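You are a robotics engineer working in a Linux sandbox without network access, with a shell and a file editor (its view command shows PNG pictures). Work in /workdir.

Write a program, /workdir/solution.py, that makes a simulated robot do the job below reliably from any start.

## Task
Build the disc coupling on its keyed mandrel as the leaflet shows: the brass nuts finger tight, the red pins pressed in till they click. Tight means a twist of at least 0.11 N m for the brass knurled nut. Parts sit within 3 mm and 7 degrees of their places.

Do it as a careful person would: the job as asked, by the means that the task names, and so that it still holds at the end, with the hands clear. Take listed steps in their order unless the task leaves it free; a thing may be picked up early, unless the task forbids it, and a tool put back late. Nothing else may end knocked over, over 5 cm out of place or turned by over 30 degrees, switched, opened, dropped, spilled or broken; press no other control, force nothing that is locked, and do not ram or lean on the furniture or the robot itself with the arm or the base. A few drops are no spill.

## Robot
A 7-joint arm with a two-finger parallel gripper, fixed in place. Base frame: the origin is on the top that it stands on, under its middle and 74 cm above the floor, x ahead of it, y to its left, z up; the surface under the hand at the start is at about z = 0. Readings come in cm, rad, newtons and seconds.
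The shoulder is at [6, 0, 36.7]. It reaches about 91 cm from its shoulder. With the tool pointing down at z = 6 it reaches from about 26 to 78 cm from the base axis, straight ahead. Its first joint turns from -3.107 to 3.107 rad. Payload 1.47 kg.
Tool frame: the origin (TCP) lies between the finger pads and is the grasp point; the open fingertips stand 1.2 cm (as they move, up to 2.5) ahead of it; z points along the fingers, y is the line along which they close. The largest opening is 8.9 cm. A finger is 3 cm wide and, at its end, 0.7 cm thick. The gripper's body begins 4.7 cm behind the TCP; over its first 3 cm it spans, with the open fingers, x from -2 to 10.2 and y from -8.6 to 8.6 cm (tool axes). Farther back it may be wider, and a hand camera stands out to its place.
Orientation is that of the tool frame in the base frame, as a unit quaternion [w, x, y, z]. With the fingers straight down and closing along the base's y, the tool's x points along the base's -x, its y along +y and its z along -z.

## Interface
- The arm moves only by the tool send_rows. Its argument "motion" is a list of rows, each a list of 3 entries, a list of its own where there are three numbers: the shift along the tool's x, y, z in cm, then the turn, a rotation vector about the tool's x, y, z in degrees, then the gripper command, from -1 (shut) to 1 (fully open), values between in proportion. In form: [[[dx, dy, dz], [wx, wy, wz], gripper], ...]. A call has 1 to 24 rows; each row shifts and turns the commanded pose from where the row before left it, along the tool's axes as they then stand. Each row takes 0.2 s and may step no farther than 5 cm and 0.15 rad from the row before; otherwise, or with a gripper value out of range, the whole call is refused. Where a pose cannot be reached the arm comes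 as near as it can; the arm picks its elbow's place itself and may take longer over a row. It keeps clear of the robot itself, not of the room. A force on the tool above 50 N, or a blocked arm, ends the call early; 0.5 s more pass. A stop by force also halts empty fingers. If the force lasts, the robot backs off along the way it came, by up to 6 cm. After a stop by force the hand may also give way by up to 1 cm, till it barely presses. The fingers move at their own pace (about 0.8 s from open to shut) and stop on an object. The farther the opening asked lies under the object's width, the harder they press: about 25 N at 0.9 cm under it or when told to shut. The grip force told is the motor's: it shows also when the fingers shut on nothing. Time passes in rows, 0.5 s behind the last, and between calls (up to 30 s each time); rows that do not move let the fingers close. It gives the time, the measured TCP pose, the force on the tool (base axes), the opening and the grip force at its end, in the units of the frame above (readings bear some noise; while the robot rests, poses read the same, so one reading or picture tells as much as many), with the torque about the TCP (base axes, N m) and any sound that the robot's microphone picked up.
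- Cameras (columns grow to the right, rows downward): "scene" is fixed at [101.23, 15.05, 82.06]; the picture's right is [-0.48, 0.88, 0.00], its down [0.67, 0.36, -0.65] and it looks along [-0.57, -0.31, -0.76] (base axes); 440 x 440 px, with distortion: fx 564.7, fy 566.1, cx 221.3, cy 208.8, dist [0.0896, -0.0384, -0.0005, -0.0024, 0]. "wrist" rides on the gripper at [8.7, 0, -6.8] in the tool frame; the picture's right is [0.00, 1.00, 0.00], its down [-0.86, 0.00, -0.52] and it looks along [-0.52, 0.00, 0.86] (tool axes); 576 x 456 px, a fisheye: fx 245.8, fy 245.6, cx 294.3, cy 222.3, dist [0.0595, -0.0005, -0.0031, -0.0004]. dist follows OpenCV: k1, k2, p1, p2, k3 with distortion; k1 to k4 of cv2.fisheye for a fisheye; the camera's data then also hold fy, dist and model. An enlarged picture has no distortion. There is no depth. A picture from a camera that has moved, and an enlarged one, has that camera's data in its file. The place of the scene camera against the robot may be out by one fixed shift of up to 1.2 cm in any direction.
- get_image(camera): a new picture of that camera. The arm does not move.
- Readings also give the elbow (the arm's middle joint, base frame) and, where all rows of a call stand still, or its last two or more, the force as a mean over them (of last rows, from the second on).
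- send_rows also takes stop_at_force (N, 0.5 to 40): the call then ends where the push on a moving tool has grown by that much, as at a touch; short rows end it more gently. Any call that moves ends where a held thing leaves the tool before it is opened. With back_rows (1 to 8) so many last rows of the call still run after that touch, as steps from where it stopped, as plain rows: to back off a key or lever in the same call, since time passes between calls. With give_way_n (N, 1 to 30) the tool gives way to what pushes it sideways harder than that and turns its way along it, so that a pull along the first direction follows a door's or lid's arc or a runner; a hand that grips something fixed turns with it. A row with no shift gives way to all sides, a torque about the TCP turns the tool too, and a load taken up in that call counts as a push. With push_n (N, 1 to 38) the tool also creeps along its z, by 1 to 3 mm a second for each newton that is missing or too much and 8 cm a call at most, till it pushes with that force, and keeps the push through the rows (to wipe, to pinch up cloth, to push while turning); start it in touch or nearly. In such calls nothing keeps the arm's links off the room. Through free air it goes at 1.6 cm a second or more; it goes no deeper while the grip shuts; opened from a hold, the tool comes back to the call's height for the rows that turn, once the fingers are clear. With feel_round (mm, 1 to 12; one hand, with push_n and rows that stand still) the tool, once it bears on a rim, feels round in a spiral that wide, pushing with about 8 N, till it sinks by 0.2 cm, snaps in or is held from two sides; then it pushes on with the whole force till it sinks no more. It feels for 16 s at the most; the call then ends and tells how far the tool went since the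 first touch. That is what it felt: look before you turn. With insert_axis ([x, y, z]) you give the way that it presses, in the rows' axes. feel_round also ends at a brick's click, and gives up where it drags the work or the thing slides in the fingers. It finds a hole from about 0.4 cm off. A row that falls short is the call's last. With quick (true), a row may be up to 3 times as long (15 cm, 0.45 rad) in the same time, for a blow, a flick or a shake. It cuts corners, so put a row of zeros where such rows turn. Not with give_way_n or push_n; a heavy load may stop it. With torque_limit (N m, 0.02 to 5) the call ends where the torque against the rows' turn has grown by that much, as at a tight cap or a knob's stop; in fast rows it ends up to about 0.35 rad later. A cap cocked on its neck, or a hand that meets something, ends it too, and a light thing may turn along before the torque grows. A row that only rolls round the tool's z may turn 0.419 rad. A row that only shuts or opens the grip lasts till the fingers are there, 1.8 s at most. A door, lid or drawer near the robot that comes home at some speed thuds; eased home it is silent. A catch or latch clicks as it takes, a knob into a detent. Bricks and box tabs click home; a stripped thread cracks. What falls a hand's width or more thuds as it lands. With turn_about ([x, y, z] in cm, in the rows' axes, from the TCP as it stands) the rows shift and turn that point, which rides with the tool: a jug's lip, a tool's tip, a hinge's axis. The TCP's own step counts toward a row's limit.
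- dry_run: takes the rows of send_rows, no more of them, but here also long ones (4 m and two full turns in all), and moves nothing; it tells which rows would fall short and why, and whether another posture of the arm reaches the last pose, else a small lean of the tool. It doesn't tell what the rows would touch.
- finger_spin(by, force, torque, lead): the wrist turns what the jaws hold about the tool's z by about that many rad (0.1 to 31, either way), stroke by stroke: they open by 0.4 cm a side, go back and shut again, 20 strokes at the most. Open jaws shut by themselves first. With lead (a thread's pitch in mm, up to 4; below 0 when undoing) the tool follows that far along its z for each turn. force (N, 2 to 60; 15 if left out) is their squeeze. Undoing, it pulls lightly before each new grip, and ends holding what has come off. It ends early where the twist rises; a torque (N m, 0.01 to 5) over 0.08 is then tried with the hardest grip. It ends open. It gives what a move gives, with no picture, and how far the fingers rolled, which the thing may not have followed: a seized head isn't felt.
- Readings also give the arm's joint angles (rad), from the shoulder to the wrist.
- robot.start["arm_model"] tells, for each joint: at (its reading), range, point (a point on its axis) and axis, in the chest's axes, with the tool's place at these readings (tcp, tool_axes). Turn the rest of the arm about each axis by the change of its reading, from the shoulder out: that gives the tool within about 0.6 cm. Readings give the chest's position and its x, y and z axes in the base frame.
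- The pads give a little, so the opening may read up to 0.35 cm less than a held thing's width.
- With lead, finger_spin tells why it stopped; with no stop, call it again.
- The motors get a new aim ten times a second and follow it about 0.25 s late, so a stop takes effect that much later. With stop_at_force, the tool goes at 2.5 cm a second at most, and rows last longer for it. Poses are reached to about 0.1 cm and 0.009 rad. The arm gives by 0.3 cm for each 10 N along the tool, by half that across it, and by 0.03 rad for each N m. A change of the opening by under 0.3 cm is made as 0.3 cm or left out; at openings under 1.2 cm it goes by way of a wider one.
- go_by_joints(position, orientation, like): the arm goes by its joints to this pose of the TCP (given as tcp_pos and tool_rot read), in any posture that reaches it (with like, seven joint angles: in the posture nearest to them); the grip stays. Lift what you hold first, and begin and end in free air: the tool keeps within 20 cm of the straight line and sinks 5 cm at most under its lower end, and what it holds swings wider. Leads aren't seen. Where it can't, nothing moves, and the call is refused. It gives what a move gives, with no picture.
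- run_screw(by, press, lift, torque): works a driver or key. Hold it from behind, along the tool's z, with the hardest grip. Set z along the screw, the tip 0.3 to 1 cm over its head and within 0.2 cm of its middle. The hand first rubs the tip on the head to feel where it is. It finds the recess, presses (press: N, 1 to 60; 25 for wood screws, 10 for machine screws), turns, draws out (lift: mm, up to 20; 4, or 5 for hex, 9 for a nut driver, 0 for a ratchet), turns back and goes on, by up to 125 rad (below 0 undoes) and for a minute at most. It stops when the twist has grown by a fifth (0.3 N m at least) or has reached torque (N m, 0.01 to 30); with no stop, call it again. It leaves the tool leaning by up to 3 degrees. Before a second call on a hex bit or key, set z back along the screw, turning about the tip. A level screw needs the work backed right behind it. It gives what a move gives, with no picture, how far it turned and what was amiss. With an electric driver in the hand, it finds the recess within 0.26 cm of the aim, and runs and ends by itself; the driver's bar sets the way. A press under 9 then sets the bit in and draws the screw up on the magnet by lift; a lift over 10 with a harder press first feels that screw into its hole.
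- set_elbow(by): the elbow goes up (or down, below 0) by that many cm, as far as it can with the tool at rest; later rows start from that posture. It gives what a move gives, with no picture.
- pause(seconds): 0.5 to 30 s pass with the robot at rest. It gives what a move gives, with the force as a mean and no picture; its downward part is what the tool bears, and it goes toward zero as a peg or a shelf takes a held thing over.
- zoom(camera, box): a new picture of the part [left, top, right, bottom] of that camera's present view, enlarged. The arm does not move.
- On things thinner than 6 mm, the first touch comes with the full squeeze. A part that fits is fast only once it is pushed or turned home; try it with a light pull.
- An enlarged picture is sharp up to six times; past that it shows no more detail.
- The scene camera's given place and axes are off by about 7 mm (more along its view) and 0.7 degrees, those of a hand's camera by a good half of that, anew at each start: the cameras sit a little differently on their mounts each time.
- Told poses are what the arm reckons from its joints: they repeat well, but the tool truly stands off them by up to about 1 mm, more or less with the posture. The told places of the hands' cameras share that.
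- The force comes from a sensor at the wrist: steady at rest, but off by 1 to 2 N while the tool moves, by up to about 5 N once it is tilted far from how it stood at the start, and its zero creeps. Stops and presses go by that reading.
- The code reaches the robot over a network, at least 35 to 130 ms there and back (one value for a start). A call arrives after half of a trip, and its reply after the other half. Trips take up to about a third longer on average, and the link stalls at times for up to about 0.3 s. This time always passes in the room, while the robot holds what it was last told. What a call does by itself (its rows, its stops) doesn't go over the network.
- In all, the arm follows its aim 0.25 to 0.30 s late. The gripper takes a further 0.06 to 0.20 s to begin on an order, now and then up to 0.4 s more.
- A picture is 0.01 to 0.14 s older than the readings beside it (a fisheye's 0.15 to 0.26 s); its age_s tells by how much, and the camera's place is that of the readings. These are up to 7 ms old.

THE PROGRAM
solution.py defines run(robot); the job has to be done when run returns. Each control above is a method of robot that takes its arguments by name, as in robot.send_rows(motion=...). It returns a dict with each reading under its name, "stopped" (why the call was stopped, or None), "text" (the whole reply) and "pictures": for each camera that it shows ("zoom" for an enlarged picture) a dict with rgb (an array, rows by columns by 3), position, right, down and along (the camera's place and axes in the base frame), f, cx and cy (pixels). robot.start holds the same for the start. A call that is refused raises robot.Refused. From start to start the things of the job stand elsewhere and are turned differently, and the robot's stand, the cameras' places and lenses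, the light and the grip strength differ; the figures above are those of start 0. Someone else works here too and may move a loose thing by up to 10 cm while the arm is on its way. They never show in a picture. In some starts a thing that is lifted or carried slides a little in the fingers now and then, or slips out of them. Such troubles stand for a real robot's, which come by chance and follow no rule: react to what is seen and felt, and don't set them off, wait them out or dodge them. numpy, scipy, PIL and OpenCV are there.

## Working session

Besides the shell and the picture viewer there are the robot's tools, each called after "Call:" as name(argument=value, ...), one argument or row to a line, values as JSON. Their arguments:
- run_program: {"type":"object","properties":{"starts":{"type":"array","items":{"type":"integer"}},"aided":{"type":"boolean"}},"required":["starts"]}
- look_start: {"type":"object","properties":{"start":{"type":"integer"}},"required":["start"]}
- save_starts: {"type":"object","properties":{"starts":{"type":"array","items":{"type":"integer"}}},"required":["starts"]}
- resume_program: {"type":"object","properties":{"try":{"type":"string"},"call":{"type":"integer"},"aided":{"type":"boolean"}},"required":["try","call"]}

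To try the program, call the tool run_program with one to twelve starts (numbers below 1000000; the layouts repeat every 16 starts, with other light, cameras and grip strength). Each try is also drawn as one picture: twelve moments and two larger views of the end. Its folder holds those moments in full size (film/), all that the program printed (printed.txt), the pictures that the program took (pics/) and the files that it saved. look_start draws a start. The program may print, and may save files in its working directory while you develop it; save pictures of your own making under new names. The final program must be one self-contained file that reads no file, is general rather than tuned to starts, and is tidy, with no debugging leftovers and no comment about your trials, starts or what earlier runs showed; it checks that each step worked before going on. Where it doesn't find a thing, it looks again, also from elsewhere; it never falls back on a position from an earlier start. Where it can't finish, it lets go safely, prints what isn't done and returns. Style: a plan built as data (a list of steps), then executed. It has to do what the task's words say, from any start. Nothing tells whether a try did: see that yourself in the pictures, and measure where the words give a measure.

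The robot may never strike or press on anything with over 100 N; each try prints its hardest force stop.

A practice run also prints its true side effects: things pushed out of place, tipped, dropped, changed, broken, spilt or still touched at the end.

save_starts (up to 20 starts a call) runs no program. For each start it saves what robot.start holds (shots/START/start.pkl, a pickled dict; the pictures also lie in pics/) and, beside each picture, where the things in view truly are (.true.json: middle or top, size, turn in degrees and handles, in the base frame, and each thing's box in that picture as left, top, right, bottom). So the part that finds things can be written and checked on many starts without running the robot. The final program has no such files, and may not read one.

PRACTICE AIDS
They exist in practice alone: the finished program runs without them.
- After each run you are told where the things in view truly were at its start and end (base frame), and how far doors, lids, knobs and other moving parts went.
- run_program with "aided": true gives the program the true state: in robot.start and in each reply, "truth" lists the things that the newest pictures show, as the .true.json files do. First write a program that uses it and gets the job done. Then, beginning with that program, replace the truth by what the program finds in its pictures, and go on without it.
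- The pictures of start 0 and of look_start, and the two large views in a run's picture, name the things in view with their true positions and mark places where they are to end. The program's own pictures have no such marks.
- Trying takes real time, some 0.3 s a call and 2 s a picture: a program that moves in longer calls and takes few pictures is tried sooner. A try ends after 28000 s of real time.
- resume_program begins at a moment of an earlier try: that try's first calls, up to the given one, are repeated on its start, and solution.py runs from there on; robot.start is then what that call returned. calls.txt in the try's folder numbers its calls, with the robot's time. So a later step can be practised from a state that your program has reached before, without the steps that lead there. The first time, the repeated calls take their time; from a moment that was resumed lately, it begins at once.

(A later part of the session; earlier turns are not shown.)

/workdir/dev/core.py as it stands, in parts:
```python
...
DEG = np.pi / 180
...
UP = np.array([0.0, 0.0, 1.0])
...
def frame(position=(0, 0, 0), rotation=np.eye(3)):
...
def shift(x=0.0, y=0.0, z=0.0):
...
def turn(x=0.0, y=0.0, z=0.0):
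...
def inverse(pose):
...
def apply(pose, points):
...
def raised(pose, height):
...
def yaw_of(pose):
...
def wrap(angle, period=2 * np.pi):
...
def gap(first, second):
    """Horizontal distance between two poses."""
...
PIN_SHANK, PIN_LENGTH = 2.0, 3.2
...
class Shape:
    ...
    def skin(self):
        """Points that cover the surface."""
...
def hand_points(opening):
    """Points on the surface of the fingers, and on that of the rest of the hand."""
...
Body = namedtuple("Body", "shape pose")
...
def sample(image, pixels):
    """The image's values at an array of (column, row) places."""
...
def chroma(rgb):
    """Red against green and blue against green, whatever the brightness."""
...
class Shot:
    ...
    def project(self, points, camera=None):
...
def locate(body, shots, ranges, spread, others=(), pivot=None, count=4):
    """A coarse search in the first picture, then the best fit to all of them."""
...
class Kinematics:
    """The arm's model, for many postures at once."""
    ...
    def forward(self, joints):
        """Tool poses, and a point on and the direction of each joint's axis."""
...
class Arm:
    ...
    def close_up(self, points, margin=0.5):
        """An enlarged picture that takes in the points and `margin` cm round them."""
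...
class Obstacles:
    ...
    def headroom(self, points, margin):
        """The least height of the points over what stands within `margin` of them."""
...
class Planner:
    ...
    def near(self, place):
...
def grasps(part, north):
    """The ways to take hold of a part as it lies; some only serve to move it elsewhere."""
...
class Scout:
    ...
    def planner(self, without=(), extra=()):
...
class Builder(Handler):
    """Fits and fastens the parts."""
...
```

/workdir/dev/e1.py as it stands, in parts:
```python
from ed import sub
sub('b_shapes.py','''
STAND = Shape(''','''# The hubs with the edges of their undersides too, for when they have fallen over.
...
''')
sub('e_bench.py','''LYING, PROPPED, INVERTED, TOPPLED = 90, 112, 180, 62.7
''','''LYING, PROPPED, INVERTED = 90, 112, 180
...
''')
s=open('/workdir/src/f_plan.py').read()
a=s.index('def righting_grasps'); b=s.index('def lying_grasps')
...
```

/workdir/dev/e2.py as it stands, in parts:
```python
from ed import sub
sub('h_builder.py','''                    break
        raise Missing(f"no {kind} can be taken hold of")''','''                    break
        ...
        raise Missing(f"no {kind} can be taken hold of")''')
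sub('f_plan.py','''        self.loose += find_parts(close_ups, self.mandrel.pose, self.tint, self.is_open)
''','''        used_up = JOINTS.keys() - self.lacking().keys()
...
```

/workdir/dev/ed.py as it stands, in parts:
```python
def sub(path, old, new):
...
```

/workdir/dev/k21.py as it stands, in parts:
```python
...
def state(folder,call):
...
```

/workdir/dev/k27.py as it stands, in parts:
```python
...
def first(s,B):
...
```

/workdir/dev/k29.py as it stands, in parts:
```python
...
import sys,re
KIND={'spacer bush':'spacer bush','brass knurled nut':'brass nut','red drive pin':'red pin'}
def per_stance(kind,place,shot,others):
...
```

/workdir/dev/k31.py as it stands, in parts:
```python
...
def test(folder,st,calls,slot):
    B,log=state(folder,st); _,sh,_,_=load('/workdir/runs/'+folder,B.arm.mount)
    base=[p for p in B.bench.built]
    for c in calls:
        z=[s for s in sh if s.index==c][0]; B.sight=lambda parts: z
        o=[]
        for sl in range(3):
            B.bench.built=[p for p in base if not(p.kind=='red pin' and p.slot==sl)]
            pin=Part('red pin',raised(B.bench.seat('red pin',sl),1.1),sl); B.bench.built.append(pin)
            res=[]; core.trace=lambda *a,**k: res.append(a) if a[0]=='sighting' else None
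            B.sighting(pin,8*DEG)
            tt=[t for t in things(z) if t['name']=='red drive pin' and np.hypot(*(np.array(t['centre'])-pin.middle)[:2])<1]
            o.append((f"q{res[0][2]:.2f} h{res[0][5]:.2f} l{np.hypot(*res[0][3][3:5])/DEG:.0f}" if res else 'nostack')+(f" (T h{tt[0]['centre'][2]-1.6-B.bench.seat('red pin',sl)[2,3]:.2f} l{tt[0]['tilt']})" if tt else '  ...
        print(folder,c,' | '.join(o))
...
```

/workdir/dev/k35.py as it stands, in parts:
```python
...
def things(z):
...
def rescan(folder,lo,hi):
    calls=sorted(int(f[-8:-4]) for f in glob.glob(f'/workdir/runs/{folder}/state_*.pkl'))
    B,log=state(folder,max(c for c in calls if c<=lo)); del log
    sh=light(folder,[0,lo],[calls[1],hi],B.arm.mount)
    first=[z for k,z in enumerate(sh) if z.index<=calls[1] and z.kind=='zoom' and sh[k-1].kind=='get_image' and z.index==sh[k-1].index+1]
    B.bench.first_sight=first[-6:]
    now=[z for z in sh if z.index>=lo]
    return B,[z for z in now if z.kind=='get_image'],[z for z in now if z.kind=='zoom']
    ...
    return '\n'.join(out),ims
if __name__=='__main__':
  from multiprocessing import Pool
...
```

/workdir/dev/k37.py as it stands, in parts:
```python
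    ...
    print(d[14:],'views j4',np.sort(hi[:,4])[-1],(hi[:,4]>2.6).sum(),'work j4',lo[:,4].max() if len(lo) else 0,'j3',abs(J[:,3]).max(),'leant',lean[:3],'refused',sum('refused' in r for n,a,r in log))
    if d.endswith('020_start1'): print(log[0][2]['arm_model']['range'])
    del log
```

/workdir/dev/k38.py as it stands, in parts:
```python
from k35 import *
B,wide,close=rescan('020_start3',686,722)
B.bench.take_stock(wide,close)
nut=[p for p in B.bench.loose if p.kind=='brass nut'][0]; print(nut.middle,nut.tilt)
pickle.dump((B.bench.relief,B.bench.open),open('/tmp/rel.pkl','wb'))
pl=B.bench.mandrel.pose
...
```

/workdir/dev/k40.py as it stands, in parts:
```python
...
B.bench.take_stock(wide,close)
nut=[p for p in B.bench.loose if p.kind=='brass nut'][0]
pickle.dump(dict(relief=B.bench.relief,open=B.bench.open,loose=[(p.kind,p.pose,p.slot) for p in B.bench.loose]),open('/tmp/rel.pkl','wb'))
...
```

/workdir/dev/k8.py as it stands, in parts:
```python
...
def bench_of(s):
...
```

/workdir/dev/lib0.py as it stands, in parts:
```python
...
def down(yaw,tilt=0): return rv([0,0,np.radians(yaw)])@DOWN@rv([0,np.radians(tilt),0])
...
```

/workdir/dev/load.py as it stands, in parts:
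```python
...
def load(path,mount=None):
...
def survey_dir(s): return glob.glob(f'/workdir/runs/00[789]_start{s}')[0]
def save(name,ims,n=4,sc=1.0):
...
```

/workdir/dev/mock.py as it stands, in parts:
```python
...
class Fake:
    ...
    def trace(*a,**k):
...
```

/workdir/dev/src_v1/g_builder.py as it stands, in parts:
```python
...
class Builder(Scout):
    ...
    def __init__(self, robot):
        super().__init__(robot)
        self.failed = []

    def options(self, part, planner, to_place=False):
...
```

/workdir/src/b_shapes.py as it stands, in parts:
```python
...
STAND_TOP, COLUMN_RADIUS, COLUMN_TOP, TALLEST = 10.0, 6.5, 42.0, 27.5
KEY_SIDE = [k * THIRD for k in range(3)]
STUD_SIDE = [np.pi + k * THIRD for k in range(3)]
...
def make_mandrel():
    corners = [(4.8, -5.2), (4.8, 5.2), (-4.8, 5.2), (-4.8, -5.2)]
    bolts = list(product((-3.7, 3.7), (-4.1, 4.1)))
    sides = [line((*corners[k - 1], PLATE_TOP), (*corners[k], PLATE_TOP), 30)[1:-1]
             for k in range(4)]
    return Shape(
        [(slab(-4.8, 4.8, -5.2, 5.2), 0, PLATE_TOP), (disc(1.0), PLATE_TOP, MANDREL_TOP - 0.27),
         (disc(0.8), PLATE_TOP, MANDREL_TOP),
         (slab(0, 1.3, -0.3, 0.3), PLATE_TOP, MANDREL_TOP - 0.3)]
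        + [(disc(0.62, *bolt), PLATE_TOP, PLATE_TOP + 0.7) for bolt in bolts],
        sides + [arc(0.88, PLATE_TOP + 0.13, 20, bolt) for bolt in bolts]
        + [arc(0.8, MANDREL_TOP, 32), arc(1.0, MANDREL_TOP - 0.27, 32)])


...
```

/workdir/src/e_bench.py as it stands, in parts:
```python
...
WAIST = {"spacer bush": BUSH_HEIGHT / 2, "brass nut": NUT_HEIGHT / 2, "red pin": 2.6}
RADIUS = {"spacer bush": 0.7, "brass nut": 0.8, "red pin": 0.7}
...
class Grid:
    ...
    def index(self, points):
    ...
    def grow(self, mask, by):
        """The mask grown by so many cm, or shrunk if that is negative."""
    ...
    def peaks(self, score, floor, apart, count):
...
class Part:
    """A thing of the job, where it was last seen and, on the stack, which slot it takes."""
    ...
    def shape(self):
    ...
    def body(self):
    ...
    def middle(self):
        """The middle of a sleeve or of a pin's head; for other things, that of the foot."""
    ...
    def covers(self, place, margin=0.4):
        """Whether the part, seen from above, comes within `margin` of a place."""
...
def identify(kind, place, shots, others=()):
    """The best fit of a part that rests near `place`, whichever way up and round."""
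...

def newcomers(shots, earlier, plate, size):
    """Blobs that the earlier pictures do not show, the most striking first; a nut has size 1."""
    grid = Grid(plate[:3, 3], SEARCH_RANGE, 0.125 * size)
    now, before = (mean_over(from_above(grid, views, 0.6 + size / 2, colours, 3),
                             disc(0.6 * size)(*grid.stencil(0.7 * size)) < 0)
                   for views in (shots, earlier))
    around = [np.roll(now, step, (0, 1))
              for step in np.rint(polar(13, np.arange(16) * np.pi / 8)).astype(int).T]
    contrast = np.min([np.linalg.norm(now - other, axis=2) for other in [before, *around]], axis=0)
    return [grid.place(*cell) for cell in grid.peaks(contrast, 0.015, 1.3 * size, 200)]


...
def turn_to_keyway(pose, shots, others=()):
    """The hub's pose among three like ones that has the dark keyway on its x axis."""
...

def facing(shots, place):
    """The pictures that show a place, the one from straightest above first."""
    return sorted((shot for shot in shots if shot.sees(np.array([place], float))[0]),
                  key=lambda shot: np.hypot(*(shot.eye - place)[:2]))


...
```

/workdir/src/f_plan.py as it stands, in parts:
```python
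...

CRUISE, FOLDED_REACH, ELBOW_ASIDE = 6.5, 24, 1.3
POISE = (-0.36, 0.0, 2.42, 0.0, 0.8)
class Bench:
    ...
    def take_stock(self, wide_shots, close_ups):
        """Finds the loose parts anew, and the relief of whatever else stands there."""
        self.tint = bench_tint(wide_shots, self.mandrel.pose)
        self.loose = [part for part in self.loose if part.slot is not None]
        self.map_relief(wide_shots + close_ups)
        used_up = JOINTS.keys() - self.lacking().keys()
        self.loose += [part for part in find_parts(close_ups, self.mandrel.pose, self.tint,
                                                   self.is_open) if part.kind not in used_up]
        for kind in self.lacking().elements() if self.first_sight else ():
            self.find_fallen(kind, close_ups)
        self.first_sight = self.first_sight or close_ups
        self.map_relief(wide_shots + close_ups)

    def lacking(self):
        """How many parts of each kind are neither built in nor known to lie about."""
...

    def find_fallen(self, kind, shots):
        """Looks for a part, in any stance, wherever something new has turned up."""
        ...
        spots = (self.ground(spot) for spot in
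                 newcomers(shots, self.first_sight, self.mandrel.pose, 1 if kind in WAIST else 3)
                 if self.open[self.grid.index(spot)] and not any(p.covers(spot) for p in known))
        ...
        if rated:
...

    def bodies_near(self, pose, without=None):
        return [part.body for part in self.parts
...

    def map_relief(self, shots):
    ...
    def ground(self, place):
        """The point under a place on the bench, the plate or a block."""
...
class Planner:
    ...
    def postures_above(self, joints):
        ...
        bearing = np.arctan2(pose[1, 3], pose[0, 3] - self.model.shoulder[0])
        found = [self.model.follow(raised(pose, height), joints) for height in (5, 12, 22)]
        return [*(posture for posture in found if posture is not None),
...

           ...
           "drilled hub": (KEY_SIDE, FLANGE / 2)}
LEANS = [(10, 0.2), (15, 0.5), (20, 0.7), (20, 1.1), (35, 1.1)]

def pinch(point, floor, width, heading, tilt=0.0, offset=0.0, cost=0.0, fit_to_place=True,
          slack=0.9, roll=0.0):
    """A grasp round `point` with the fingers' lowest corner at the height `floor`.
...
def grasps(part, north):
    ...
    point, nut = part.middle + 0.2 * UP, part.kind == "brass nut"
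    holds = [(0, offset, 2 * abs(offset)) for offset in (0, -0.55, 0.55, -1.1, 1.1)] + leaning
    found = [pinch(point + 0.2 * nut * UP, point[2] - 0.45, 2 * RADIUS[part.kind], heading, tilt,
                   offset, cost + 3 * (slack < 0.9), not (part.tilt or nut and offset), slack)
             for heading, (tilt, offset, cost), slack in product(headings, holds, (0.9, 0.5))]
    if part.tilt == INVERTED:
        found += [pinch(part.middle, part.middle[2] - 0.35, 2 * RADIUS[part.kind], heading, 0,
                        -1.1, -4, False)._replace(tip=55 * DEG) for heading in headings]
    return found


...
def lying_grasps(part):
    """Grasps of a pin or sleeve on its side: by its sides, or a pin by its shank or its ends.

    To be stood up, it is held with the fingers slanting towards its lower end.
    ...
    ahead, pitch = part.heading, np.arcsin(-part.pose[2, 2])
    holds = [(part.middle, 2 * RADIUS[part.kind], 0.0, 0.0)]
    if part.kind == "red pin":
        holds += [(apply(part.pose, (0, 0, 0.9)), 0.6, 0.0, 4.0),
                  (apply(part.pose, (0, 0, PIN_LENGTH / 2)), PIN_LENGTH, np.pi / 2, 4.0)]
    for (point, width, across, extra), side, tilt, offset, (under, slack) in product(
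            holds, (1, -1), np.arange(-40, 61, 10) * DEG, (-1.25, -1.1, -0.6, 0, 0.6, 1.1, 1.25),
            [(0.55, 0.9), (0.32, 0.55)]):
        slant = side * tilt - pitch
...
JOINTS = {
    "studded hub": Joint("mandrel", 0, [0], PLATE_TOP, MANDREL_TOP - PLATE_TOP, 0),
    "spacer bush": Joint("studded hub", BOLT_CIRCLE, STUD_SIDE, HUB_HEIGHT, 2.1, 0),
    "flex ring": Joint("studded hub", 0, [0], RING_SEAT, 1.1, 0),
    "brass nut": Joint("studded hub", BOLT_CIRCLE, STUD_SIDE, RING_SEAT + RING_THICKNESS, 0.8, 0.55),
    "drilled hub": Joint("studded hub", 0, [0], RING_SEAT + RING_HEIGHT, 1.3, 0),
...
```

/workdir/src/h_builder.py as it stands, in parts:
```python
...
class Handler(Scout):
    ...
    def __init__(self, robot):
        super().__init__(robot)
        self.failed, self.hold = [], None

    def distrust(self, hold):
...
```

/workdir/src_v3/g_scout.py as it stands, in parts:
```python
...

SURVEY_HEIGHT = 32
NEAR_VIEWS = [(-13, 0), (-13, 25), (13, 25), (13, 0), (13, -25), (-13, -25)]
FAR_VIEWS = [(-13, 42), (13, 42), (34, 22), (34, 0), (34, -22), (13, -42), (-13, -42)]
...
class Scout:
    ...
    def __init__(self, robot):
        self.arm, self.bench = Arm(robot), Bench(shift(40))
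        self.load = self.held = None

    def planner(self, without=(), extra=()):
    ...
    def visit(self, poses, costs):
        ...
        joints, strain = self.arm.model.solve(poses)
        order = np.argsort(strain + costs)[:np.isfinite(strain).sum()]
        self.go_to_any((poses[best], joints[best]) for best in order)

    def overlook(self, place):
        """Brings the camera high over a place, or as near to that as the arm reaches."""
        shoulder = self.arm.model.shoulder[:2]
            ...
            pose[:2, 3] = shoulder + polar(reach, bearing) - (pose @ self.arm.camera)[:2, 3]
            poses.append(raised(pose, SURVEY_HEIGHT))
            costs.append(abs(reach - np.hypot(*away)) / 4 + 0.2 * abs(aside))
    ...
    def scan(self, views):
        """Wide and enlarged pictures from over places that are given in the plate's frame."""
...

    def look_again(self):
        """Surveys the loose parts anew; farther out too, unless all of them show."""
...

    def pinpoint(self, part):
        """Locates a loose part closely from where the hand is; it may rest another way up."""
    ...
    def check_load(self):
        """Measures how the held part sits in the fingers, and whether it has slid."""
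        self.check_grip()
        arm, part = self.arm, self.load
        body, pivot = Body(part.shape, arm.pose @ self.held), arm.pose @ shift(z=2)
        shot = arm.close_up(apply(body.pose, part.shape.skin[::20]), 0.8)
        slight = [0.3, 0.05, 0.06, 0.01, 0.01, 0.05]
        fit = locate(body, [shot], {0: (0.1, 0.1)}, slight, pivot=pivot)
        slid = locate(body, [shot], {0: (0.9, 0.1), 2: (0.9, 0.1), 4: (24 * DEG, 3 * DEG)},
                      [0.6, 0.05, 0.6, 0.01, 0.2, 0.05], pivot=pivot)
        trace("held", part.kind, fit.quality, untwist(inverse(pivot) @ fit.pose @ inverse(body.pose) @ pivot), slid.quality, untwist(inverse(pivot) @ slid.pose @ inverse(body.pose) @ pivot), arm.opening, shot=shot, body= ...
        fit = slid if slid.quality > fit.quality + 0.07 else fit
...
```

View /workdir/pics/b.png

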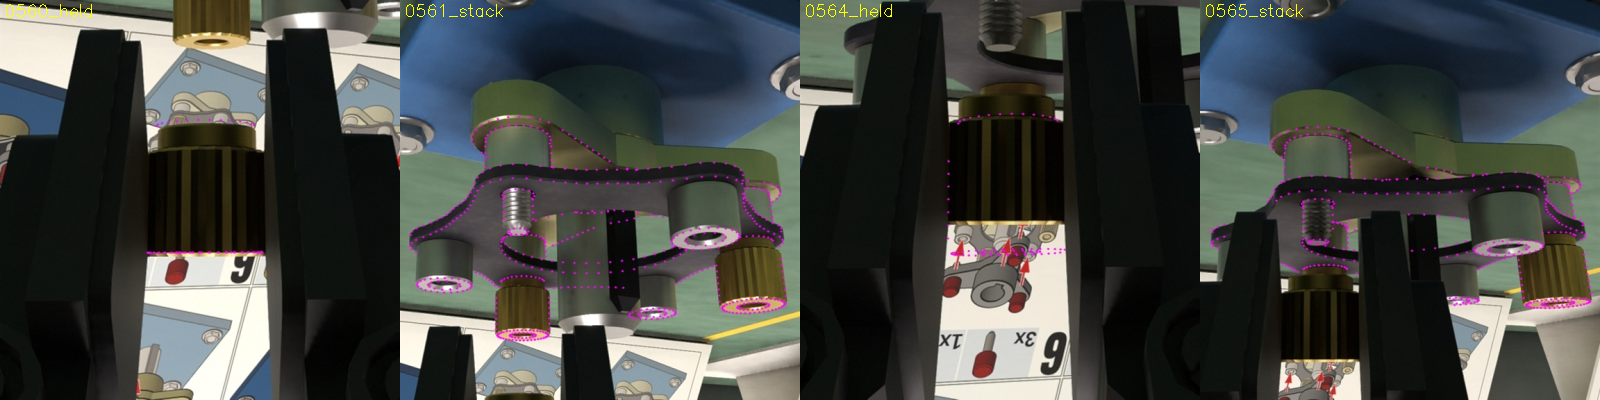

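```bash
cd /workdir/dev; cat > e3.py <<'E'
from ed import sub
sub('g_scout.py','''        body, pivot = Body(part.shape, arm.pose @ self.held), arm.pose @ shift(z=2)
        shot = arm.close_up(apply(body.pose, part.shape.skin[::20]), 0.8)
        slight = [0.3, 0.05, 0.06, 0.01, 0.01, 0.05]
        fit = locate(body, [shot], {0: (0.1, 0.1)}, slight, pivot=pivot)
        slid = locate(body, [shot], {0: (0.9, 0.1), 2: (0.9, 0.1), 4: (24 * DEG, 3 * DEG)},
                      [0.6, 0.05, 0.6, 0.01, 0.2, 0.05], pivot=pivot)
''','''        body = Body(part.shape, arm.pose @ self.held)
        shot = arm.close_up(apply(body.pose, part.shape.skin[::20]), 0.8)
        as_taken, pivot = (arm.pose @ shift(z=2) @ turn(y=np.arctan2(-pose[2, 0], -pose[2, 2]))
                           for pose in (self.hold.pose, arm.pose))
        fit = locate(body, [shot], {0: (0.1, 0.1)}, [0.3, 0.05, 0.06, 0.01, 0.01, 0.05],
                     pivot=as_taken)
        slid = locate(body, [shot], {0: (0.1, 0.1), 2: (0.9, 0.1), 4: (24 * DEG, 3 * DEG)},
                      [0.06, 0.05, 0.6, 0.01, 0.2, 0.05], pivot=pivot)
''')
sub('g_scout.py','''"""Measures how the held part sits in the fingers, and whether it has slid."""''','''"""Measures how the held part sits in the fingers, and whether it has slid down."""''')
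sub('g_scout.py','''        self.load = self.held = None
''','''        self.load = self.hold = self.held = None
''')
sub('h_builder.py','''        self.failed, self.hold = [], None
''','''        self.failed = []
''')
sub('e_bench.py','''def newcomers(shots, earlier, plate, size):
    """Blobs that the earlier pictures do not show, the most striking first; a nut has size 1."""
''','''def newcomers(shots, earlier, vacated, plate, size):
    """Blobs that are new, or lie at `vacated` points, the most striking first.

    A nut has size 1.
    """
''')
sub('e_bench.py','''    around = [np.roll''','''    moved_off = np.zeros(before.shape[:2], bool)
    moved_off[grid.index(vacated)] = True
    before[grid.grow(moved_off, size)] = 0
    around = [np.roll''')
sub('f_plan.py','''        self.first_sight = self.first_sight or close_ups
''','''        self.first_sight = self.first_sight or (close_ups, np.vstack(
            [part.points for part in self.parts if part.kind in JOINTS] or [np.zeros((0, 3))]))
''')
sub('f_plan.py','''newcomers(shots, self.first_sight, self''','''newcomers(shots, *self.first_sight, self''')
sub('f_plan.py','''    holds = [(0, offset, 2 * abs(offset)) for offset in (0, -0.55, 0.55, -1.1, 1.1)] + leaning
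    found = [pinch(point + 0.2 * nut * UP, point[2] - 0.45, 2 * RADIUS[part.kind], heading, tilt,
                   offset, cost + 3 * (slack < 0.9), not (part.tilt or nut and offset), slack)
             for heading, (tilt, offset, cost), slack in product(headings, holds, (0.9, 0.5))]
''','''    holds = [(0, offset, 2 * abs(offset)) for offset in (0, -0.55, 0.55, -1.1, 1.1)] + leaning
    found = [pinch(point + 0.2 * nut * UP, point[2] - 0.45, 2 * RADIUS[part.kind], heading, tilt,
                   offset, cost + 3 * (slack < 0.9), not (part.tilt or nut and offset), slack)
             for heading, (tilt, offset, cost), slack in product(headings, holds, (0.9, 0.5))]
    found += [pinch(part.middle, part.middle[2] - 0.38, 2 * RADIUS[part.kind], heading, AT_A_WALL,
                    -1.1, 6, False) for heading in headings]
''')
sub('f_plan.py','''LEANS = [''','''AT_A_WALL = -5 * DEG
LEANS = [''')
sub('f_plan.py','''    """Grasps of a pin or sleeve on its side: by its sides, or a pin by its shank or its ends.
''','''    """Grasps of a pin or sleeve on its side: by its sides, by its ends or by a pin's shank.
''')
sub('f_plan.py','''    holds = [(part.middle, 2 * RADIUS[part.kind], 0.0, 0.0)]
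    if part.kind == "red pin":
        holds += [(apply(part.pose, (0, 0, 0.9)), 0.6, 0.0, 4.0),
                  (apply(part.pose, (0, 0, PIN_LENGTH / 2)), PIN_LENGTH, np.pi / 2, 4.0)]
    for (point, width, across, extra), side, tilt, offset, (under, slack) in product(
            holds, (1, -1), np.arange(-40, 61, 10) * DEG, (-1.25, -1.1, -0.6, 0, 0.6, 1.1, 1.25),
            [(0.55, 0.9), (0.32, 0.55)]):''','''    length = part.shape.skin[:, 2].max()
    holds = [(part.middle, 2 * RADIUS[part.kind], 0.0, 0.0),
             (apply(part.pose, (0, 0, length / 2)), length, np.pi / 2, 4.0)]
    if part.kind == "red pin":
        holds.append((apply(part.pose, (0, 0, 0.9)), 0.6, 0.0, 4.0))
    for (point, width, across, extra), side, tilt, offset, (under, slack) in product(
            holds, (1, -1), [AT_A_WALL, *np.arange(-40, 61, 10) * DEG],
            (-1.25, -1.1, -0.6, 0, 0.6, 1.1, 1.25), [(0.55, 0.9), (0.32, 0.55)]):''')
E
python e3.py; python - <<'E'
import re
s=open('k35.py').read()
s=s.replace("B.bench.first_sight=first[-6:]","B0,_=state(folder,calls[1]); B.bench.first_sight=(first[-6:],np.vstack([p.points for p in B0.bench.loose if p.kind in JOINTS]))")
open('k35.py','w').write(s)
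E
python k40.py | head; cat > k41.py <<'E'
# candidates for fallen small parts: quality and colour, true or false
from k35 import *
KIND={'spacer bush':'spacer bush','brass knurled nut':'brass nut','red drive pin':'red pin'}
def tint_of(part,shots,tint):
    P=part.points; P=P[(P[:,2]>P[:,2].max()-.25)]
    P=P[np.hypot(*(P-part.middle)[:,:2].T)>.45*(part.tilt%180==0)]
    return np.array([np.median(chroma(sample(s.smooth,s.project(P))),axis=0)-tint for s in shots]).T
def one(job):
    folder,lo,hi=job
    B,wide,close=rescan(*job); b=B.bench; out=[]
    fs,b.first_sight=b.first_sight,None
    b.take_stock(wide,close); b.first_sight=fs
    T={(t['name'],tuple(t['centre'])):t for z in close for t in things(z) if t['name'] in KIND}.values()
    known=[p for p in b.parts if p.kind in JOINTS]
    spots=[b.ground(s) for s in newcomers(close,*fs,b.mandrel.pose,1) if b.open[b.grid.index(s)] and not any(p.covers(s) for p in known)][:10]
    for kind in b.lacking():
      if kind in WAIST:
        out.append(f'{job} {kind} truth '+str([(t['centre'],t['tilt']) for t in T if KIND[t['name']]==kind and t['centre'][2]<3 and not any(p.covers(np.array(t['centre'])) for p in known)]))
        for rank,s in enumerate(spots):
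            if views:=facing(close,s+UP)[:3]:
                pose,q=identify(kind,s,views,b.bodies_near(frame(s))); p=Part(kind,pose)
                true=any(KIND[t['name']]==kind and np.hypot(*(p.middle-t['centre'])[:2])<1.3 for t in T)
                r,bl=tint_of(p,views,b.tint)
                if q>.45 or true: out.append(f"   {'TRUE' if true else '    '} r{rank} q{q:.2f} t{p.tilt} {apply(inverse(b.mandrel.pose),p.middle).round(0)} red{r.round(2)} blue{bl.round(2)}")
    return '\n'.join(out)
if __name__=='__main__':
  from multiprocessing import Pool
  cv2.setNumThreads(1)
  for l in Pool(2).imap(one,[('020_start1',178,205),('020_start1',332,368),('020_start1',178,242),('020_start5',509,542),('020_start7',470,499),('020_start7',550,578)]): print(l,flush=True)
E
timeout 500 python k41.py
```

```text
744 0
('020_start1', 178, 205) spacer bush truth [([26.6, -57.1, 0.7], 90)]
   TRUE r0 q0.60 t90 [ -6. -12.   1.] red[0.07 0.07 0.07] blue[0.04 0.04 0.03]
('020_start1', 332, 368) brass nut truth [([12.8, -63.6, 0.8], 0)]
        r1 q0.57 t90 [ -5. -61.   1.] red[0.06 0.06] blue[0.06 0.05]
        r3 q0.57 t180 [  4. -51.   1.] red[0.07 0.06] blue[0.06 0.07]
('020_start1', 332, 368) red pin truth [([11.8, -29.8, 0.7], 90), ([5.5, -57.0, 0.7], 90), ([19.8, -33.7, 0.7], 90)]
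        r5 q0.51 t112 [  4. -61.   1.] red[-0.01 -0.02] blue[0.   0.04]
('020_start1', 178, 242) spacer bush truth [([26.6, -57.1, 0.7], 90)]
        r4 q0.49 t90 [  4. -61.   1.] red[0.07 0.07] blue[0.04 0.05]
        r5 q0.51 t90 [  4. -51.   1.] red[0.08 0.07] blue[0.05 0.05]
   TRUE r8 q0.60 t90 [ -6. -12.   1.] red[0.07 0.07 0.07] blue[0.04 0.04 0.03]
('020_start5', 509, 542) brass nut truth [([58.6, -22.4, 0.8], 90)]
   TRUE r0 q0.82 t90 [  6. -15.   1.] red[0.09 0.1  0.1 ] blue[-0.07 -0.07 -0.07]
        r1 q0.65 t180 [ 4. -4.  2.] red[0.07 0.1 ] blue[ 0.05 -0.06]
        r2 q0.53 t90 [4. 4. 2.] red[0.07 0.06 0.06] blue[0.05 0.07 0.06]
        r3 q0.55 t90 [-4. -4.  2.] red[0.07 0.05 0.05] blue[0.05 0.06 0.06]
        r7 q0.52 t90 [  5. -54.   1.] red[-0.07] blue[0.2]
('020_start7', 470, 499) brass nut truth [([60.7, -29.4, 0.8], 90)]
   TRUE r0 q0.55 t180 [ 12. -17.   1.] red[0.1 0.1] blue[-0.06 -0.08]
        r1 q0.63 t90 [ 4. -4.  2.] red[0.07 0.13] blue[ 0.05 -0.09]
        r2 q0.59 t180 [-4. -4.  2.] red[0.07 0.05] blue[0.06 0.06]
        r4 q0.75 t90 [-34.  20.   1.] red[0.07] blue[0.04]
        r5 q0.74 t90 [-0. -4.  2.] red[0.02 0.07] blue[ 0.12 -0.01]
        r9 q0.58 t90 [4. 4. 2.] red[0.07 0.07] blue[0.05 0.07]
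('020_start7', 550, 578) brass nut truth [([60.7, -29.4, 0.8], 90)]
   TRUE r0 q0.55 t90 [ 12. -16.   1.] red[0.09 0.12] blue[-0.04 -0.1 ]
        r1 q0.63 t180 [ 4. -4.  2.] red[0.07 0.13] blue[ 0.06 -0.08]
        r2 q0.72 t90 [-34.  20.   1.] red[0.07] blue[0.04]
        r3 q0.53 t90 [-4. -4.  2.] red[0.07 0.06] blue[0.05 0.06]
        r6 q0.73 t90 [-0. -4.  2.] red[0.03 0.07] blue[0.11 0.02]
        r8 q0.59 t90 [4. 4. 2.] red[0.07 0.07] blue[0.05 0.07]
        r9 q0.48 t180 [-4. -4.  2.] red[0.07 0.03] blue[0.06 0.06]Traceback (most recent call last):
  File "/workdir/dev/k40.py", line 8, in <module>
    j,s=B.arm.model.solve(np.array([H[k].pose for k in ok]))
        ~~~~~~~~~~~~~~~~~^^^^^^^^^^^^^^^^^^^^^^^^^^^^^^^^^^^
  File "/workdir/dev/core.py", line 706, in solve
    bearing = np.arctan2(*self.wrist(targets)[:, 1::-1].T)
                          ~~~~~~~~~~^^^^^^^^^
  File "/workdir/dev/core.py", line 701, in wrist
    return poses[:, :3, 3] - 22 * poses[:, :3, 2] - self.shoulder
           ~~~~~^^^^^^^^^^
IndexError: too many indices for array: array is 1-dimensional, but 3 were indexed
numpy/_core/fromnumeric.py:3860: RuntimeWarning: Mean of empty slice.
  return _methods._mean(a, axis=axis, dtype=dtype,
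numpy/_core/_methods.py:136: RuntimeWarning: invalid value encountered in divide
  ret = um.true_divide(
```

```bash
cd /workdir/dev; cat > k40.py <<'E'
from k35 import *
B,log=state('020_start3',685); b=B.bench; d=pickle.load(open('/tmp/rel.pkl','rb')); b.relief,b.open,b.loose=d['relief'],d['open'],[Part(*p) for p in d['loose']]
nut=[p for p in b.loose if p.kind=='brass nut'][0]
P=B.planner([nut]); H=grasps(nut,yaw_of(b.mandrel.pose)); pl=b.mandrel.pose
O=P.near(nut.middle); res=[]
for k,h in enumerate(H):
    f,r=(apply(h.pose,np.vstack(c)) for c in zip(*(hand_points(round(w,1)) for w in (h.width,h.opening))))
    a,c=O.headroom(f,.2),O.headroom(r,.6); 
    w=r[(r[:,2]-O.grown[.6][O.grid.index(r)]).argmin()]
    res.append((min(a-.09,c-.6),k,round(a,1),round(c,1),(h.pose[:3,0]@pl[:3,:3]).round(2),(h.pose[:3,2]@pl[:3,:3]).round(2),apply(inverse(h.pose),w).round(1),h.cost))
for r in sorted(res,key=lambda r:-r[0])[:6]: print(*r)
for r in res[-24:][:3]+res[-12:][:2]: print(*r)
loc=apply(inverse(pl),nut.middle)
for dy in (-4,0,4): print(b.relief[b.grid.index(apply(pl,[(loc[0]+x,loc[1]+dy,0) for x in np.arange(-12,1,.8)]))].round(1).tolist())
E
python k40.py
```

```text
-0.3173998814306035 720 0.4 0.3 [ 1.    0.   -0.09] [-0.09 -0.   -1.  ] [-5.6 -1.8 -8.3] 6
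-0.3173998814306035 721 0.4 0.3 [ 0.96  0.26 -0.09] [-0.08 -0.02 -1.  ] [-5.6 -1.8 -8.3] 6
-0.3173998814306035 743 0.4 0.3 [ 0.96 -0.26 -0.09] [-0.08  0.02 -1.  ] [-5.6  0.9 -8.3] 6
-2.2669167429317807 6 0.5 -1.7 [1. 0. 0.] [-0. -0. -1.] [-5.6 -1.8 -8.3] 2.2
-2.2669167429317807 7 0.5 -1.7 [1. 0. 0.] [-0. -0. -1.] [-5.6 -1.8 -8.3] 5.2
-2.6913147456281608 722 -1.8 -2.1 [ 0.86  0.5  -0.09] [-0.08 -0.04 -1.  ] [-2.3 -5.1 -4.7] 6
-0.3173998814306035 720 0.4 0.3 [ 1.    0.   -0.09] [-0.09 -0.   -1.  ] [-5.6 -1.8 -8.3] 6
-0.3173998814306035 721 0.4 0.3 [ 0.96  0.26 -0.09] [-0.08 -0.02 -1.  ] [-5.6 -1.8 -8.3] 6
-2.6913147456281608 722 -1.8 -2.1 [ 0.86  0.5  -0.09] [-0.08 -0.04 -1.  ] [-2.3 -5.1 -4.7] 6
-19.457716197797698 732 -6.0 -18.9 [-1.   -0.   -0.09] [ 0.09  0.   -1.  ] [11.  -1.6 -6.6] 6
-19.457716197797698 733 -6.7 -18.9 [-0.96 -0.26 -0.09] [ 0.08  0.02 -1.  ] [11.  -1.6 -6.6] 6
[27.5, 27.5, 27.5, 27.5, 25.0, 23.5, 22.0, 17.5, 16.0, 13.0, 11.5, 10.0, 5.5, 4.0, 0.0, 0.0, 0.0]
[27.5, 27.5, 27.5, 26.5, 25.0, 22.0, 19.0, 16.0, 14.5, 13.0, 10.0, 7.0, 4.0, 2.5, 0.0, 0.0, 0.0]
[27.5, 27.5, 27.5, 26.5, 25.0, 22.0, 19.0, 16.0, 14.5, 13.0, 10.0, 7.0, 4.0, 2.5, 0.0, 0.0, 0.0]
```

```bash
cd /workdir/dev; python - <<'E'
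import pickle,numpy as np,cv2
from load import *
log=pickle.load(open('/workdir/runs/020_start1/log.pkl','rb'))
K=Kinematics(log[0][2])
for i in range(546,566):
    n,a,r=log[i]
    if 'joint angles' in r:
        p,pts,_=K.forward(np.array([r['joint angles']]))
        print(i,n,r['time_s'],r['joint angles'],r['elbow'],'wrist',pts[0,5].round(0),r['tcp_pos'],r['wrist_force'],a.get('like') and np.round(a['like'],2))
    elif 'refused' in r: print(i,'refused',np.round(a['like'],2))
print(log[560][2]['text'])
ims=[cv2.imread(f)[...,::-1] for f in sorted(glob.glob('/workdir/runs/020_start1/film/*.png'))[-3:]]
save('a.png',ims+[log[0][2]['pictures']['wrist']['rgb']],4)
E
```

```text
546 go_by_joints 927.2 [-1.466, -0.063, -0.082, 2.089, -0.255, 0.906, 0.859] [5.91, -3.41, 66.3] wrist [  7. -38.  58.] [3.41, -50.38, 35.95] [-0.6, 0.4, -0.2] [-1.55 -0.06  0.    2.09 -0.25  0.9   0.86]
547 go_by_joints 929.1 [-1.845, -0.667, -0.028, 2.695, -0.499, 1.129, 1.719] [9.59, 13.48, 62.99] wrist [ -0. -19.  55.] [-10.93, -24.51, 31.96] [-0.2, 0.2, -0.4] [-1.86 -0.66 -0.01  2.69 -0.49  1.13  1.72]
548 pause 930.2 [-1.843, -0.665, -0.028, 2.693, -0.499, 1.131, 1.719] [9.59, 13.48, 62.99] wrist [ -0. -19.  55.] [-10.91, -24.56, 31.98] [-0.3, 0.5, -0.4] None
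551 go_by_joints 931.6 [-1.635, -0.819, -0.003, 2.773, -0.471, 1.236, 1.759] [7.1, 17.79, 60.61] wrist [  5. -17.  55.] [-5.04, -23.42, 31.97] [-0.5, 0.1, -0.3] [-1.64 -0.82 -0.    2.77 -0.47  1.23  1.75]
552 pause 932.7 [-1.637, -0.815, -0.007, 2.77, -0.469, 1.236, 1.758] [7.1, 17.7, 60.61] wrist [  5. -17.  55.] [-5.08, -23.43, 31.97] [-0.7, 0.2, -0.2] None
555 refused [-0.97 -0.82 -0.01  2.77 -0.47  1.24  1.76]
557 send_rows 934.8 [-1.524, -0.836, 0.18, 2.784, -0.33, 1.175, 1.62] [6.11, 18.3, 60.2] wrist [ 11. -16.  55.] [3.13, -25.74, 31.97] [-0.7, 0.4, -0.2] None
559 send_rows 936.5 [-1.421, -0.892, 0.379, 2.794, -0.152, 1.129, 1.461] [5.01, 19.79, 58.89] wrist [ 17. -13.  54.] [11.76, -25.28, 32.01] [-1.3, 0.2, -0.2] None
560 go_by_joints 938.3 [-1.189, -0.778, 0.379, 2.843, -0.653, 1.431, 2.182] [1.41, 16.6, 61.01] wrist [ 20. -12.  51.] [4.44, -23.45, 33.53] [-0.6, 0.2, -0.5] [-0.31 -0.82 -0.    2.77 -0.47  1.23  1.75]
561 go_by_joints 940.5 [-1.281, -0.44, 0.161, 2.597, -0.344, 0.948, 1.105] [4.6, 7.69, 65.41] wrist [ 18. -22.  53.] [15.14, -33.33, 29.53] [-0.2, 0.8, -0.3] [-1.31 -0.44  0.19  2.6  -0.33  0.95  1.09]
562 go_by_joints 942.5 [-1.365, -0.108, -0.068, 2.349, -0.012, 0.464, 0.01] [6.11, -2.09, 66.39] wrist [ 11. -33.  51.] [13.03, -50.53, 31.99] [-0.7, 0.5, -0.5] [-1.43 -0.11  0.    2.35  0.    0.46 -0.  ]
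563 pause 943.6 [-1.365, -0.108, -0.066, 2.349, -0.014, 0.463, 0.014] [6.11, -2.09, 66.39] wrist [ 11. -33.  51.] [13.06, -50.54, 32.01] [-0.6, 0.7, -0.6] None
time_s: 938.3
tcp_pos: [4.44, -23.45, 33.53]
tool_rot: [-0.456, -0.101, 0.879, -0.092]
wrist_force: [-0.6, 0.2, -0.5]
wrist_torque: [-0.01, 0.02, 0.05]
opening: 8.9
grasp_force: 0.1
joint angles: [-1.189, -0.778, 0.379, 2.843, -0.653, 1.431, 2.182]
elbow: [1.41, 16.6, 61.01]
the forearm leant on something, up to 24 N
chest position: [0.01, 0.0, 36.7]
chest axes: [[1.0, 0.0, 0.0], [0.0, 1.0, 0.0], [0.0, 0.0, 1.0]]
stops so far: 1
stopped: the arm was blocked; the commanded pose is now the measured one
```

View /workdir/pics/a.png

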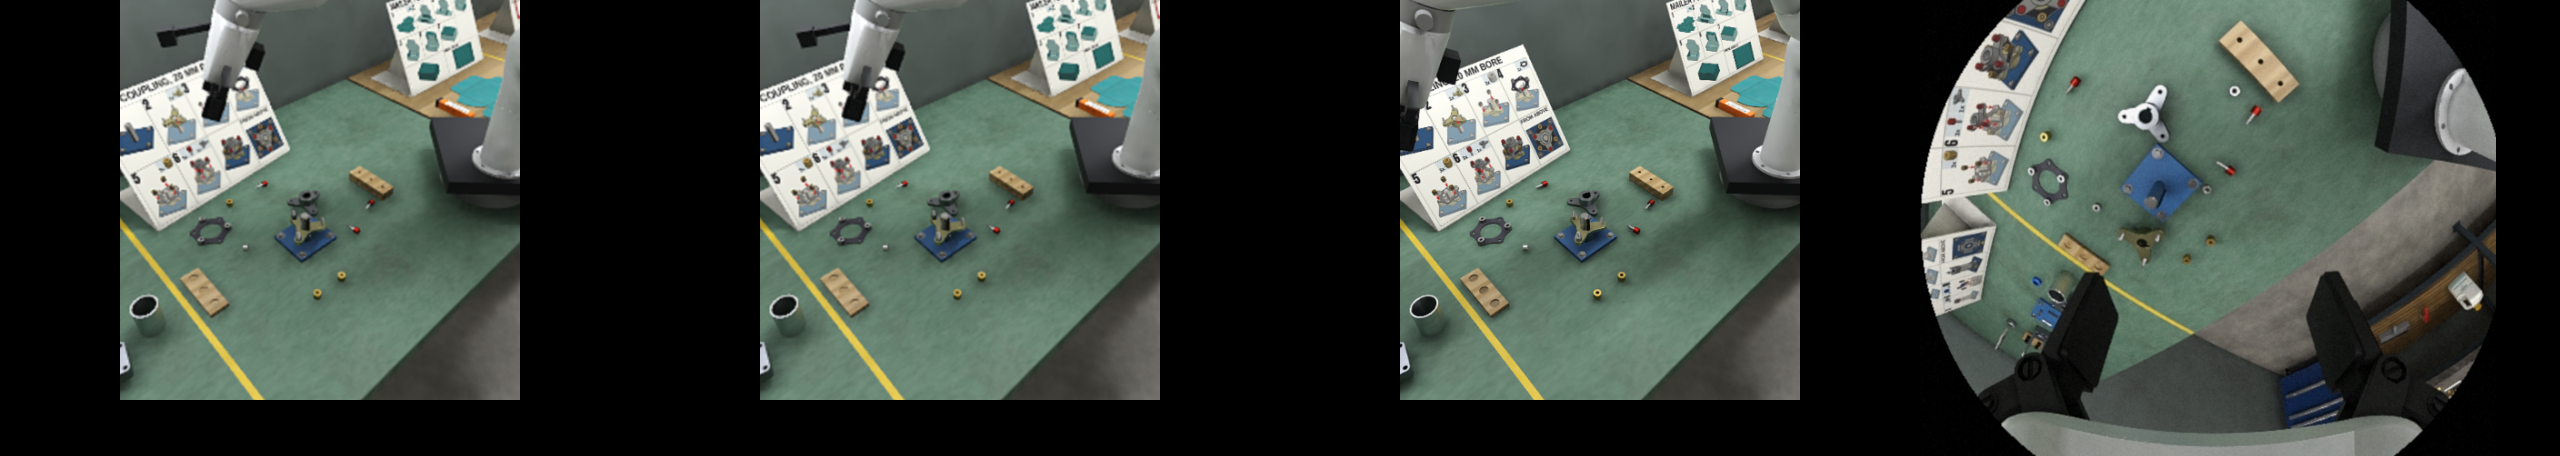

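```bash
cd /workdir/dev; cat > e4.py <<'E'
from ed import sub
sub('f_plan.py','AT_A_WALL = -5 * DEG','AT_A_WALL = -8 * DEG')
sub('f_plan.py','''    found += [pinch(part.middle, part.middle[2] - 0.38, 2 * RADIUS[part.kind], heading, AT_A_WALL,
                    -1.1, 6, False) for heading in headings]''','''    found += [pinch(point, point[2] - 0.55, 2 * RADIUS[part.kind], heading, AT_A_WALL, -1.1, 6,
                    False) for heading in headings]''')
s=open('/workdir/src/f_plan.py').read()
a=s.index('    def find_fallen'); b=s.index('    def bodies_near')
sub('f_plan.py',s[a:b],'''    def likely_fallen(self, kind, shots):
        """What may be a part of this kind, in any stance, wherever something new has turned up."""
        known, plate = [part for part in self.parts if part.kind in JOINTS], self.mandrel.pose
        bolts, rated = apply(plate, [(*bolt, 0) for bolt in BOLTS])[:, :2], []
        spots = [spot for spot in newcomers(shots, *self.first_sight, plate, kind)
                 if self.open[self.grid.index(spot)] and np.hypot(*(bolts - spot).T).min() > 1]
        spots = (self.ground(spot) for spot in spots if not any(p.covers(spot) for p in known))
        for rank, spot in enumerate(islice(spots, 8)):
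            if views := facing(shots, spot + UP)[:3]:
                quality, part = self.recognise(kind, spot, views)
                doubts = rank + 8 * sum(gap(part.pose, mirage) < 1.5 for mirage in self.mirages)
                if quality > 0.4:
                    rated.append((quality - 0.03 * doubts, part))
        trace("fallen", kind, [(round(q, 2), p.tilt, p.middle.round(1).tolist()) for q, p in rated])
        return [part for _, part in sorted(rated, key=lambda pair: -pair[0])]

    def recognise(self, kind, spot, shots):
        """How well a part that rests near the spot fits the pictures, and that part."""
        pose, quality = identify(kind, spot, shots, self.bodies_near(frame(spot)))
        part = Part(kind, pose)
        if "hub" in kind and not part.tilt:
            part.pose = turn_to_keyway(pose, shots)
        return quality - 0.3 * (not has_its_colour(part, shots, self.tint)), part

''')
sub('f_plan.py','''        for kind in self.lacking().elements() if self.first_sight else ():
            self.find_fallen(kind, close_ups)
''','')
sub('e_bench.py','''def newcomers(shots, earlier, vacated, plate, size):
    """Blobs that are new, or lie at `vacated` points, the most striking first.

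    A nut has size 1.
    """
''','''def newcomers(shots, earlier, vacated, plate, kind):
    """Blobs of a part's size that are new or lie at `vacated` points, the likeliest first."""
    size = 1 if kind in WAIST else 3
''')
sub('e_bench.py','''    return [grid.place(*cell) for cell in grid.peaks(contrast, 0.015, 1.3 * size, 200)]
''','''    contrast /= 1 + (np.linalg.norm(grid.points(0) - plate[:3, 3], axis=2) / 32) ** 4
    return [grid.place(*cell) for cell in grid.peaks(contrast, 0.008, 1.3 * size, 200)]
''')
sub('e_bench.py','''def facing(shots, place):''','''def has_its_colour(part, shots, tint):
    """Whether a small part, in any stance, looks red, brassy or grey as it should."""
    if part.kind not in WAIST:
        return True
    points = part.points
    top = points[points[:, 2] > points[:, 2].max() - 0.25]
    top = top[np.linalg.norm(top - part.middle, axis=1) < 1.1]
    if not len(top):
        return True
    red, blue = np.median([np.median(chroma(sample(shot.smooth, shot.project(top))), axis=0)
                           for shot in shots], axis=0) - tint
    return red > 0.03 and part.kind == ("red pin" if red > 0.22 else
                                        "brass nut" if blue < -0.02 else "spacer bush")


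def facing(shots, place):''')
sub('b_shapes.py','''    bolts = list(product((-3.7, 3.7), (-4.1, 4.1)))
''','')
s=open('/workdir/src/b_shapes.py').read().replace('for bolt in bolts','for bolt in BOLTS').replace('KEY_SIDE = [','BOLTS = list(product((-3.7, 3.7), (-4.1, 4.1)))\nKEY_SIDE = [',1); open('/workdir/src/b_shapes.py','w').write(s)
s=open('/workdir/src/g_scout.py').read()
a=s.index('    def look_again'); b=s.index('    def pinpoint')
sub('g_scout.py',s[a:b],'''    def seek(self, kind, shots, least):
        """Has a close look at the likeliest places of a fallen part, and notes the best find."""
        finds = []
        for guess in self.bench.likely_fallen(kind, shots)[:3]:
            with suppress(Refusal):
                self.overlook(guess.middle, INSPECTION_HEIGHT)
                shot = self.arm.close_up(guess.points[::20], 1.5)
                finds.append(self.bench.recognise(kind, self.bench.ground(guess.middle), [shot]))
                trace("inspected", kind, finds[-1][0], finds[-1][1].tilt, finds[-1][1].middle, shot=shot, body=finds[-1][1].body)
                if finds[-1][0] > 0.75:
                    break
        quality, part = max(finds, key=lambda find: find[0], default=(0, None))
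        if quality > least:
            self.bench.loose.append(part)

    def look_again(self):
        """Surveys the loose parts anew; farther out too, unless all of them show clearly."""
        wide_shots, close_ups = [], []
        for views, least in ((NEAR_VIEWS, 0.62), (FAR_VIEWS, 0.45)):
            for gathered, more in zip((wide_shots, close_ups), self.scan(views)):
                gathered += more
            self.bench.take_stock(wide_shots, close_ups)
            for kind in self.bench.lacking().elements():
                self.seek(kind, close_ups, least)
                self.bench.map_relief(wide_shots + close_ups)
            trace("looked again", dict(self.bench.lacking()), [(p.kind[:5], p.tilt, p.middle.round(1).tolist()) for p in self.bench.loose if p.kind in JOINTS])
            if not self.bench.lacking():
                return

''')
sub('g_scout.py','SURVEY_HEIGHT = 32','SURVEY_HEIGHT, INSPECTION_HEIGHT = 32, 14')
sub('g_scout.py','def overlook(self, place):\n        """Brings the camera high over','def overlook(self, place, height=SURVEY_HEIGHT):\n        """Brings the camera over')
sub('g_scout.py','raised(pose, SURVEY_HEIGHT)','raised(pose, height)')
sub('g_scout.py','''        order = np.argsort(strain + costs)[:np.isfinite(strain).sum()]''','''        folded = np.clip(joints[:, 3] - ELBOW_FOLDED, 0, None)
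        order = np.argsort(strain + 10 * folded + costs)[:np.isfinite(strain).sum()]''')
sub('f_plan.py','CRUISE, FOLDED_REACH, ELBOW_ASIDE = 6.5, 24, 1.3','CRUISE, FOLDED_REACH, ELBOW_ASIDE, ELBOW_FOLDED = 6.5, 24, 1.3, 2.55')
E
python e4.py; python k40.py | head -2; cat k8.py | head -20; cat > k42.py <<'E'
from k21 import *
from k8 import bench_of
for seed in range(16):
    bench,K=bench_of(seed); log=pickle.load(open(survey_dir(seed)+'/log.pkl','rb'))
    B=Builder(types.SimpleNamespace(start=log[0][2])); B.bench=bench; out=[]
    for place in apply(bench.mandrel.pose,[(*v,0) for v in NEAR_VIEWS]):
        def go(ch):
            p,j=next(ch); cam=(p@B.arm.camera)[:2,3]; away=place[:2]-K.shoulder[:2]
            out.append(f"{np.hypot(*(cam-place[:2])):.0f}/{wrap(yaw_of(p)-np.arctan2(away[1],away[0]))/DEG:.0f}/{j[3]:.2f}")
        B.go_to_any=go; B.overlook(place)
    print(seed,*out)
E
python k42.py
```

```text
0.3543906059488492 720 0.4 2.1 [ 0.99  0.   -0.14] [-0.14 -0.   -0.99] [-5.6 -1.8 -8.3] 6
0.3543906059488492 721 0.4 2.0 [ 0.96  0.26 -0.14] [-0.13 -0.04 -0.99] [-1.5 -3.5 -1.2] 6
from load import *
import time,sys
cal=pickle.load(open('cal.pkl','rb'))
def bench_of(s):
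    log,shots,truth,m=load(survey_dir(s)); m.error=cal[s][1]
    f=f'bench{s}.pkl'; b=Bench(cal[s][0])
    if os.path.exists(f):
        b.tint,b.relief,b.open,L=pickle.load(open(f,'rb')); b.loose=[Part(*l) for l in L]
    else:
        b.take_stock([z for z in shots[1:13] if z.kind!='zoom'],[z for z in shots[1:13] if z.kind=='zoom'])
        pickle.dump((b.tint,b.relief,b.open,[(p.kind,p.pose) for p in b.loose]),open(f,'wb'))
    return b,Kinematics(log[0][2])
def check(s):
    b,K=bench_of(s); plate=b.mandrel.pose; out=[]; t=time.time(); done=[]
    for kind,n in (('studded hub',1),('spacer bush',3),('flex ring',1),('brass nut',3),('drilled hub',1),('red pin',3)):
        for slot,part in enumerate([p for p in b.loose if p.kind==kind][:n]):
            res=[]
            for parts in ([p for p in b.parts if p is not part and p not in done],[p for p in [b.mandrel]+b.loose if p is not part]):
                P=Planner(K,b,parts); G=grasps(part,yaw_of(plate))
                R=list(P.rank([g.pose for g in G],[(g.width,g.opening) for g in G],[g.cost for g in G]))
0 2/0/2.48 1/120/2.21 11/120/2.34 2/60/2.49 1/0/1.88 0/0/1.70
1 2/0/2.35 1/-120/2.08 9/-120/2.33 0/-60/2.37 1/0/1.89 0/0/1.49
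2 1/60/2.49 13/120/2.33 5/120/2.33 2/60/2.37 2/0/2.05 0/0/2.05
3 2/60/2.49 15/120/2.33 1/120/2.33 1/-60/2.37 1/0/1.89 1/0/2.05
4 1/60/2.37 6/120/2.34 5/120/2.34 1/60/2.37 2/0/1.88 1/0/1.88
5 2/-60/2.49 15/-120/2.34 1/-120/2.21 0/-60/2.25 1/0/1.89 1/0/2.05
6 1/0/2.05 7/0/1.23 1/0/1.23 2/0/2.35 2/-120/2.21 1/-60/2.25
7 0/60/2.37 8/-120/2.34 2/-120/2.34 1/60/2.25 1/0/1.70 1/0/1.88
8 2/120/2.08 17/120/2.34 2/120/2.08 1/-60/2.25 1/0/1.89 1/0/2.21
9 1/-120/2.21 19/-120/2.34 2/-120/2.34 0/60/2.37 1/0/2.05 2/0/2.21
10 2/120/2.08 17/120/2.34 1/120/2.08 1/-60/2.25 1/0/1.89 1/0/2.21
11 2/-60/2.49 14/-120/2.34 1/-120/2.34 1/-60/2.37 0/0/1.88 1/0/2.05
12 1/120/2.08 16/120/2.34 2/120/2.21 2/60/2.37 1/0/1.89 2/0/2.21
13 1/60/2.49 13/120/2.33 5/120/2.33 2/-60/2.37 2/0/2.05 0/0/2.05
14 0/-60/2.37 8/-120/2.34 2/-120/2.34 1/-60/2.25 1/0/1.70 1/0/1.89
15 1/0/2.35 1/0/1.48 0/0/1.70 1/60/2.25 6/-120/2.34 1/-120/2.08
```

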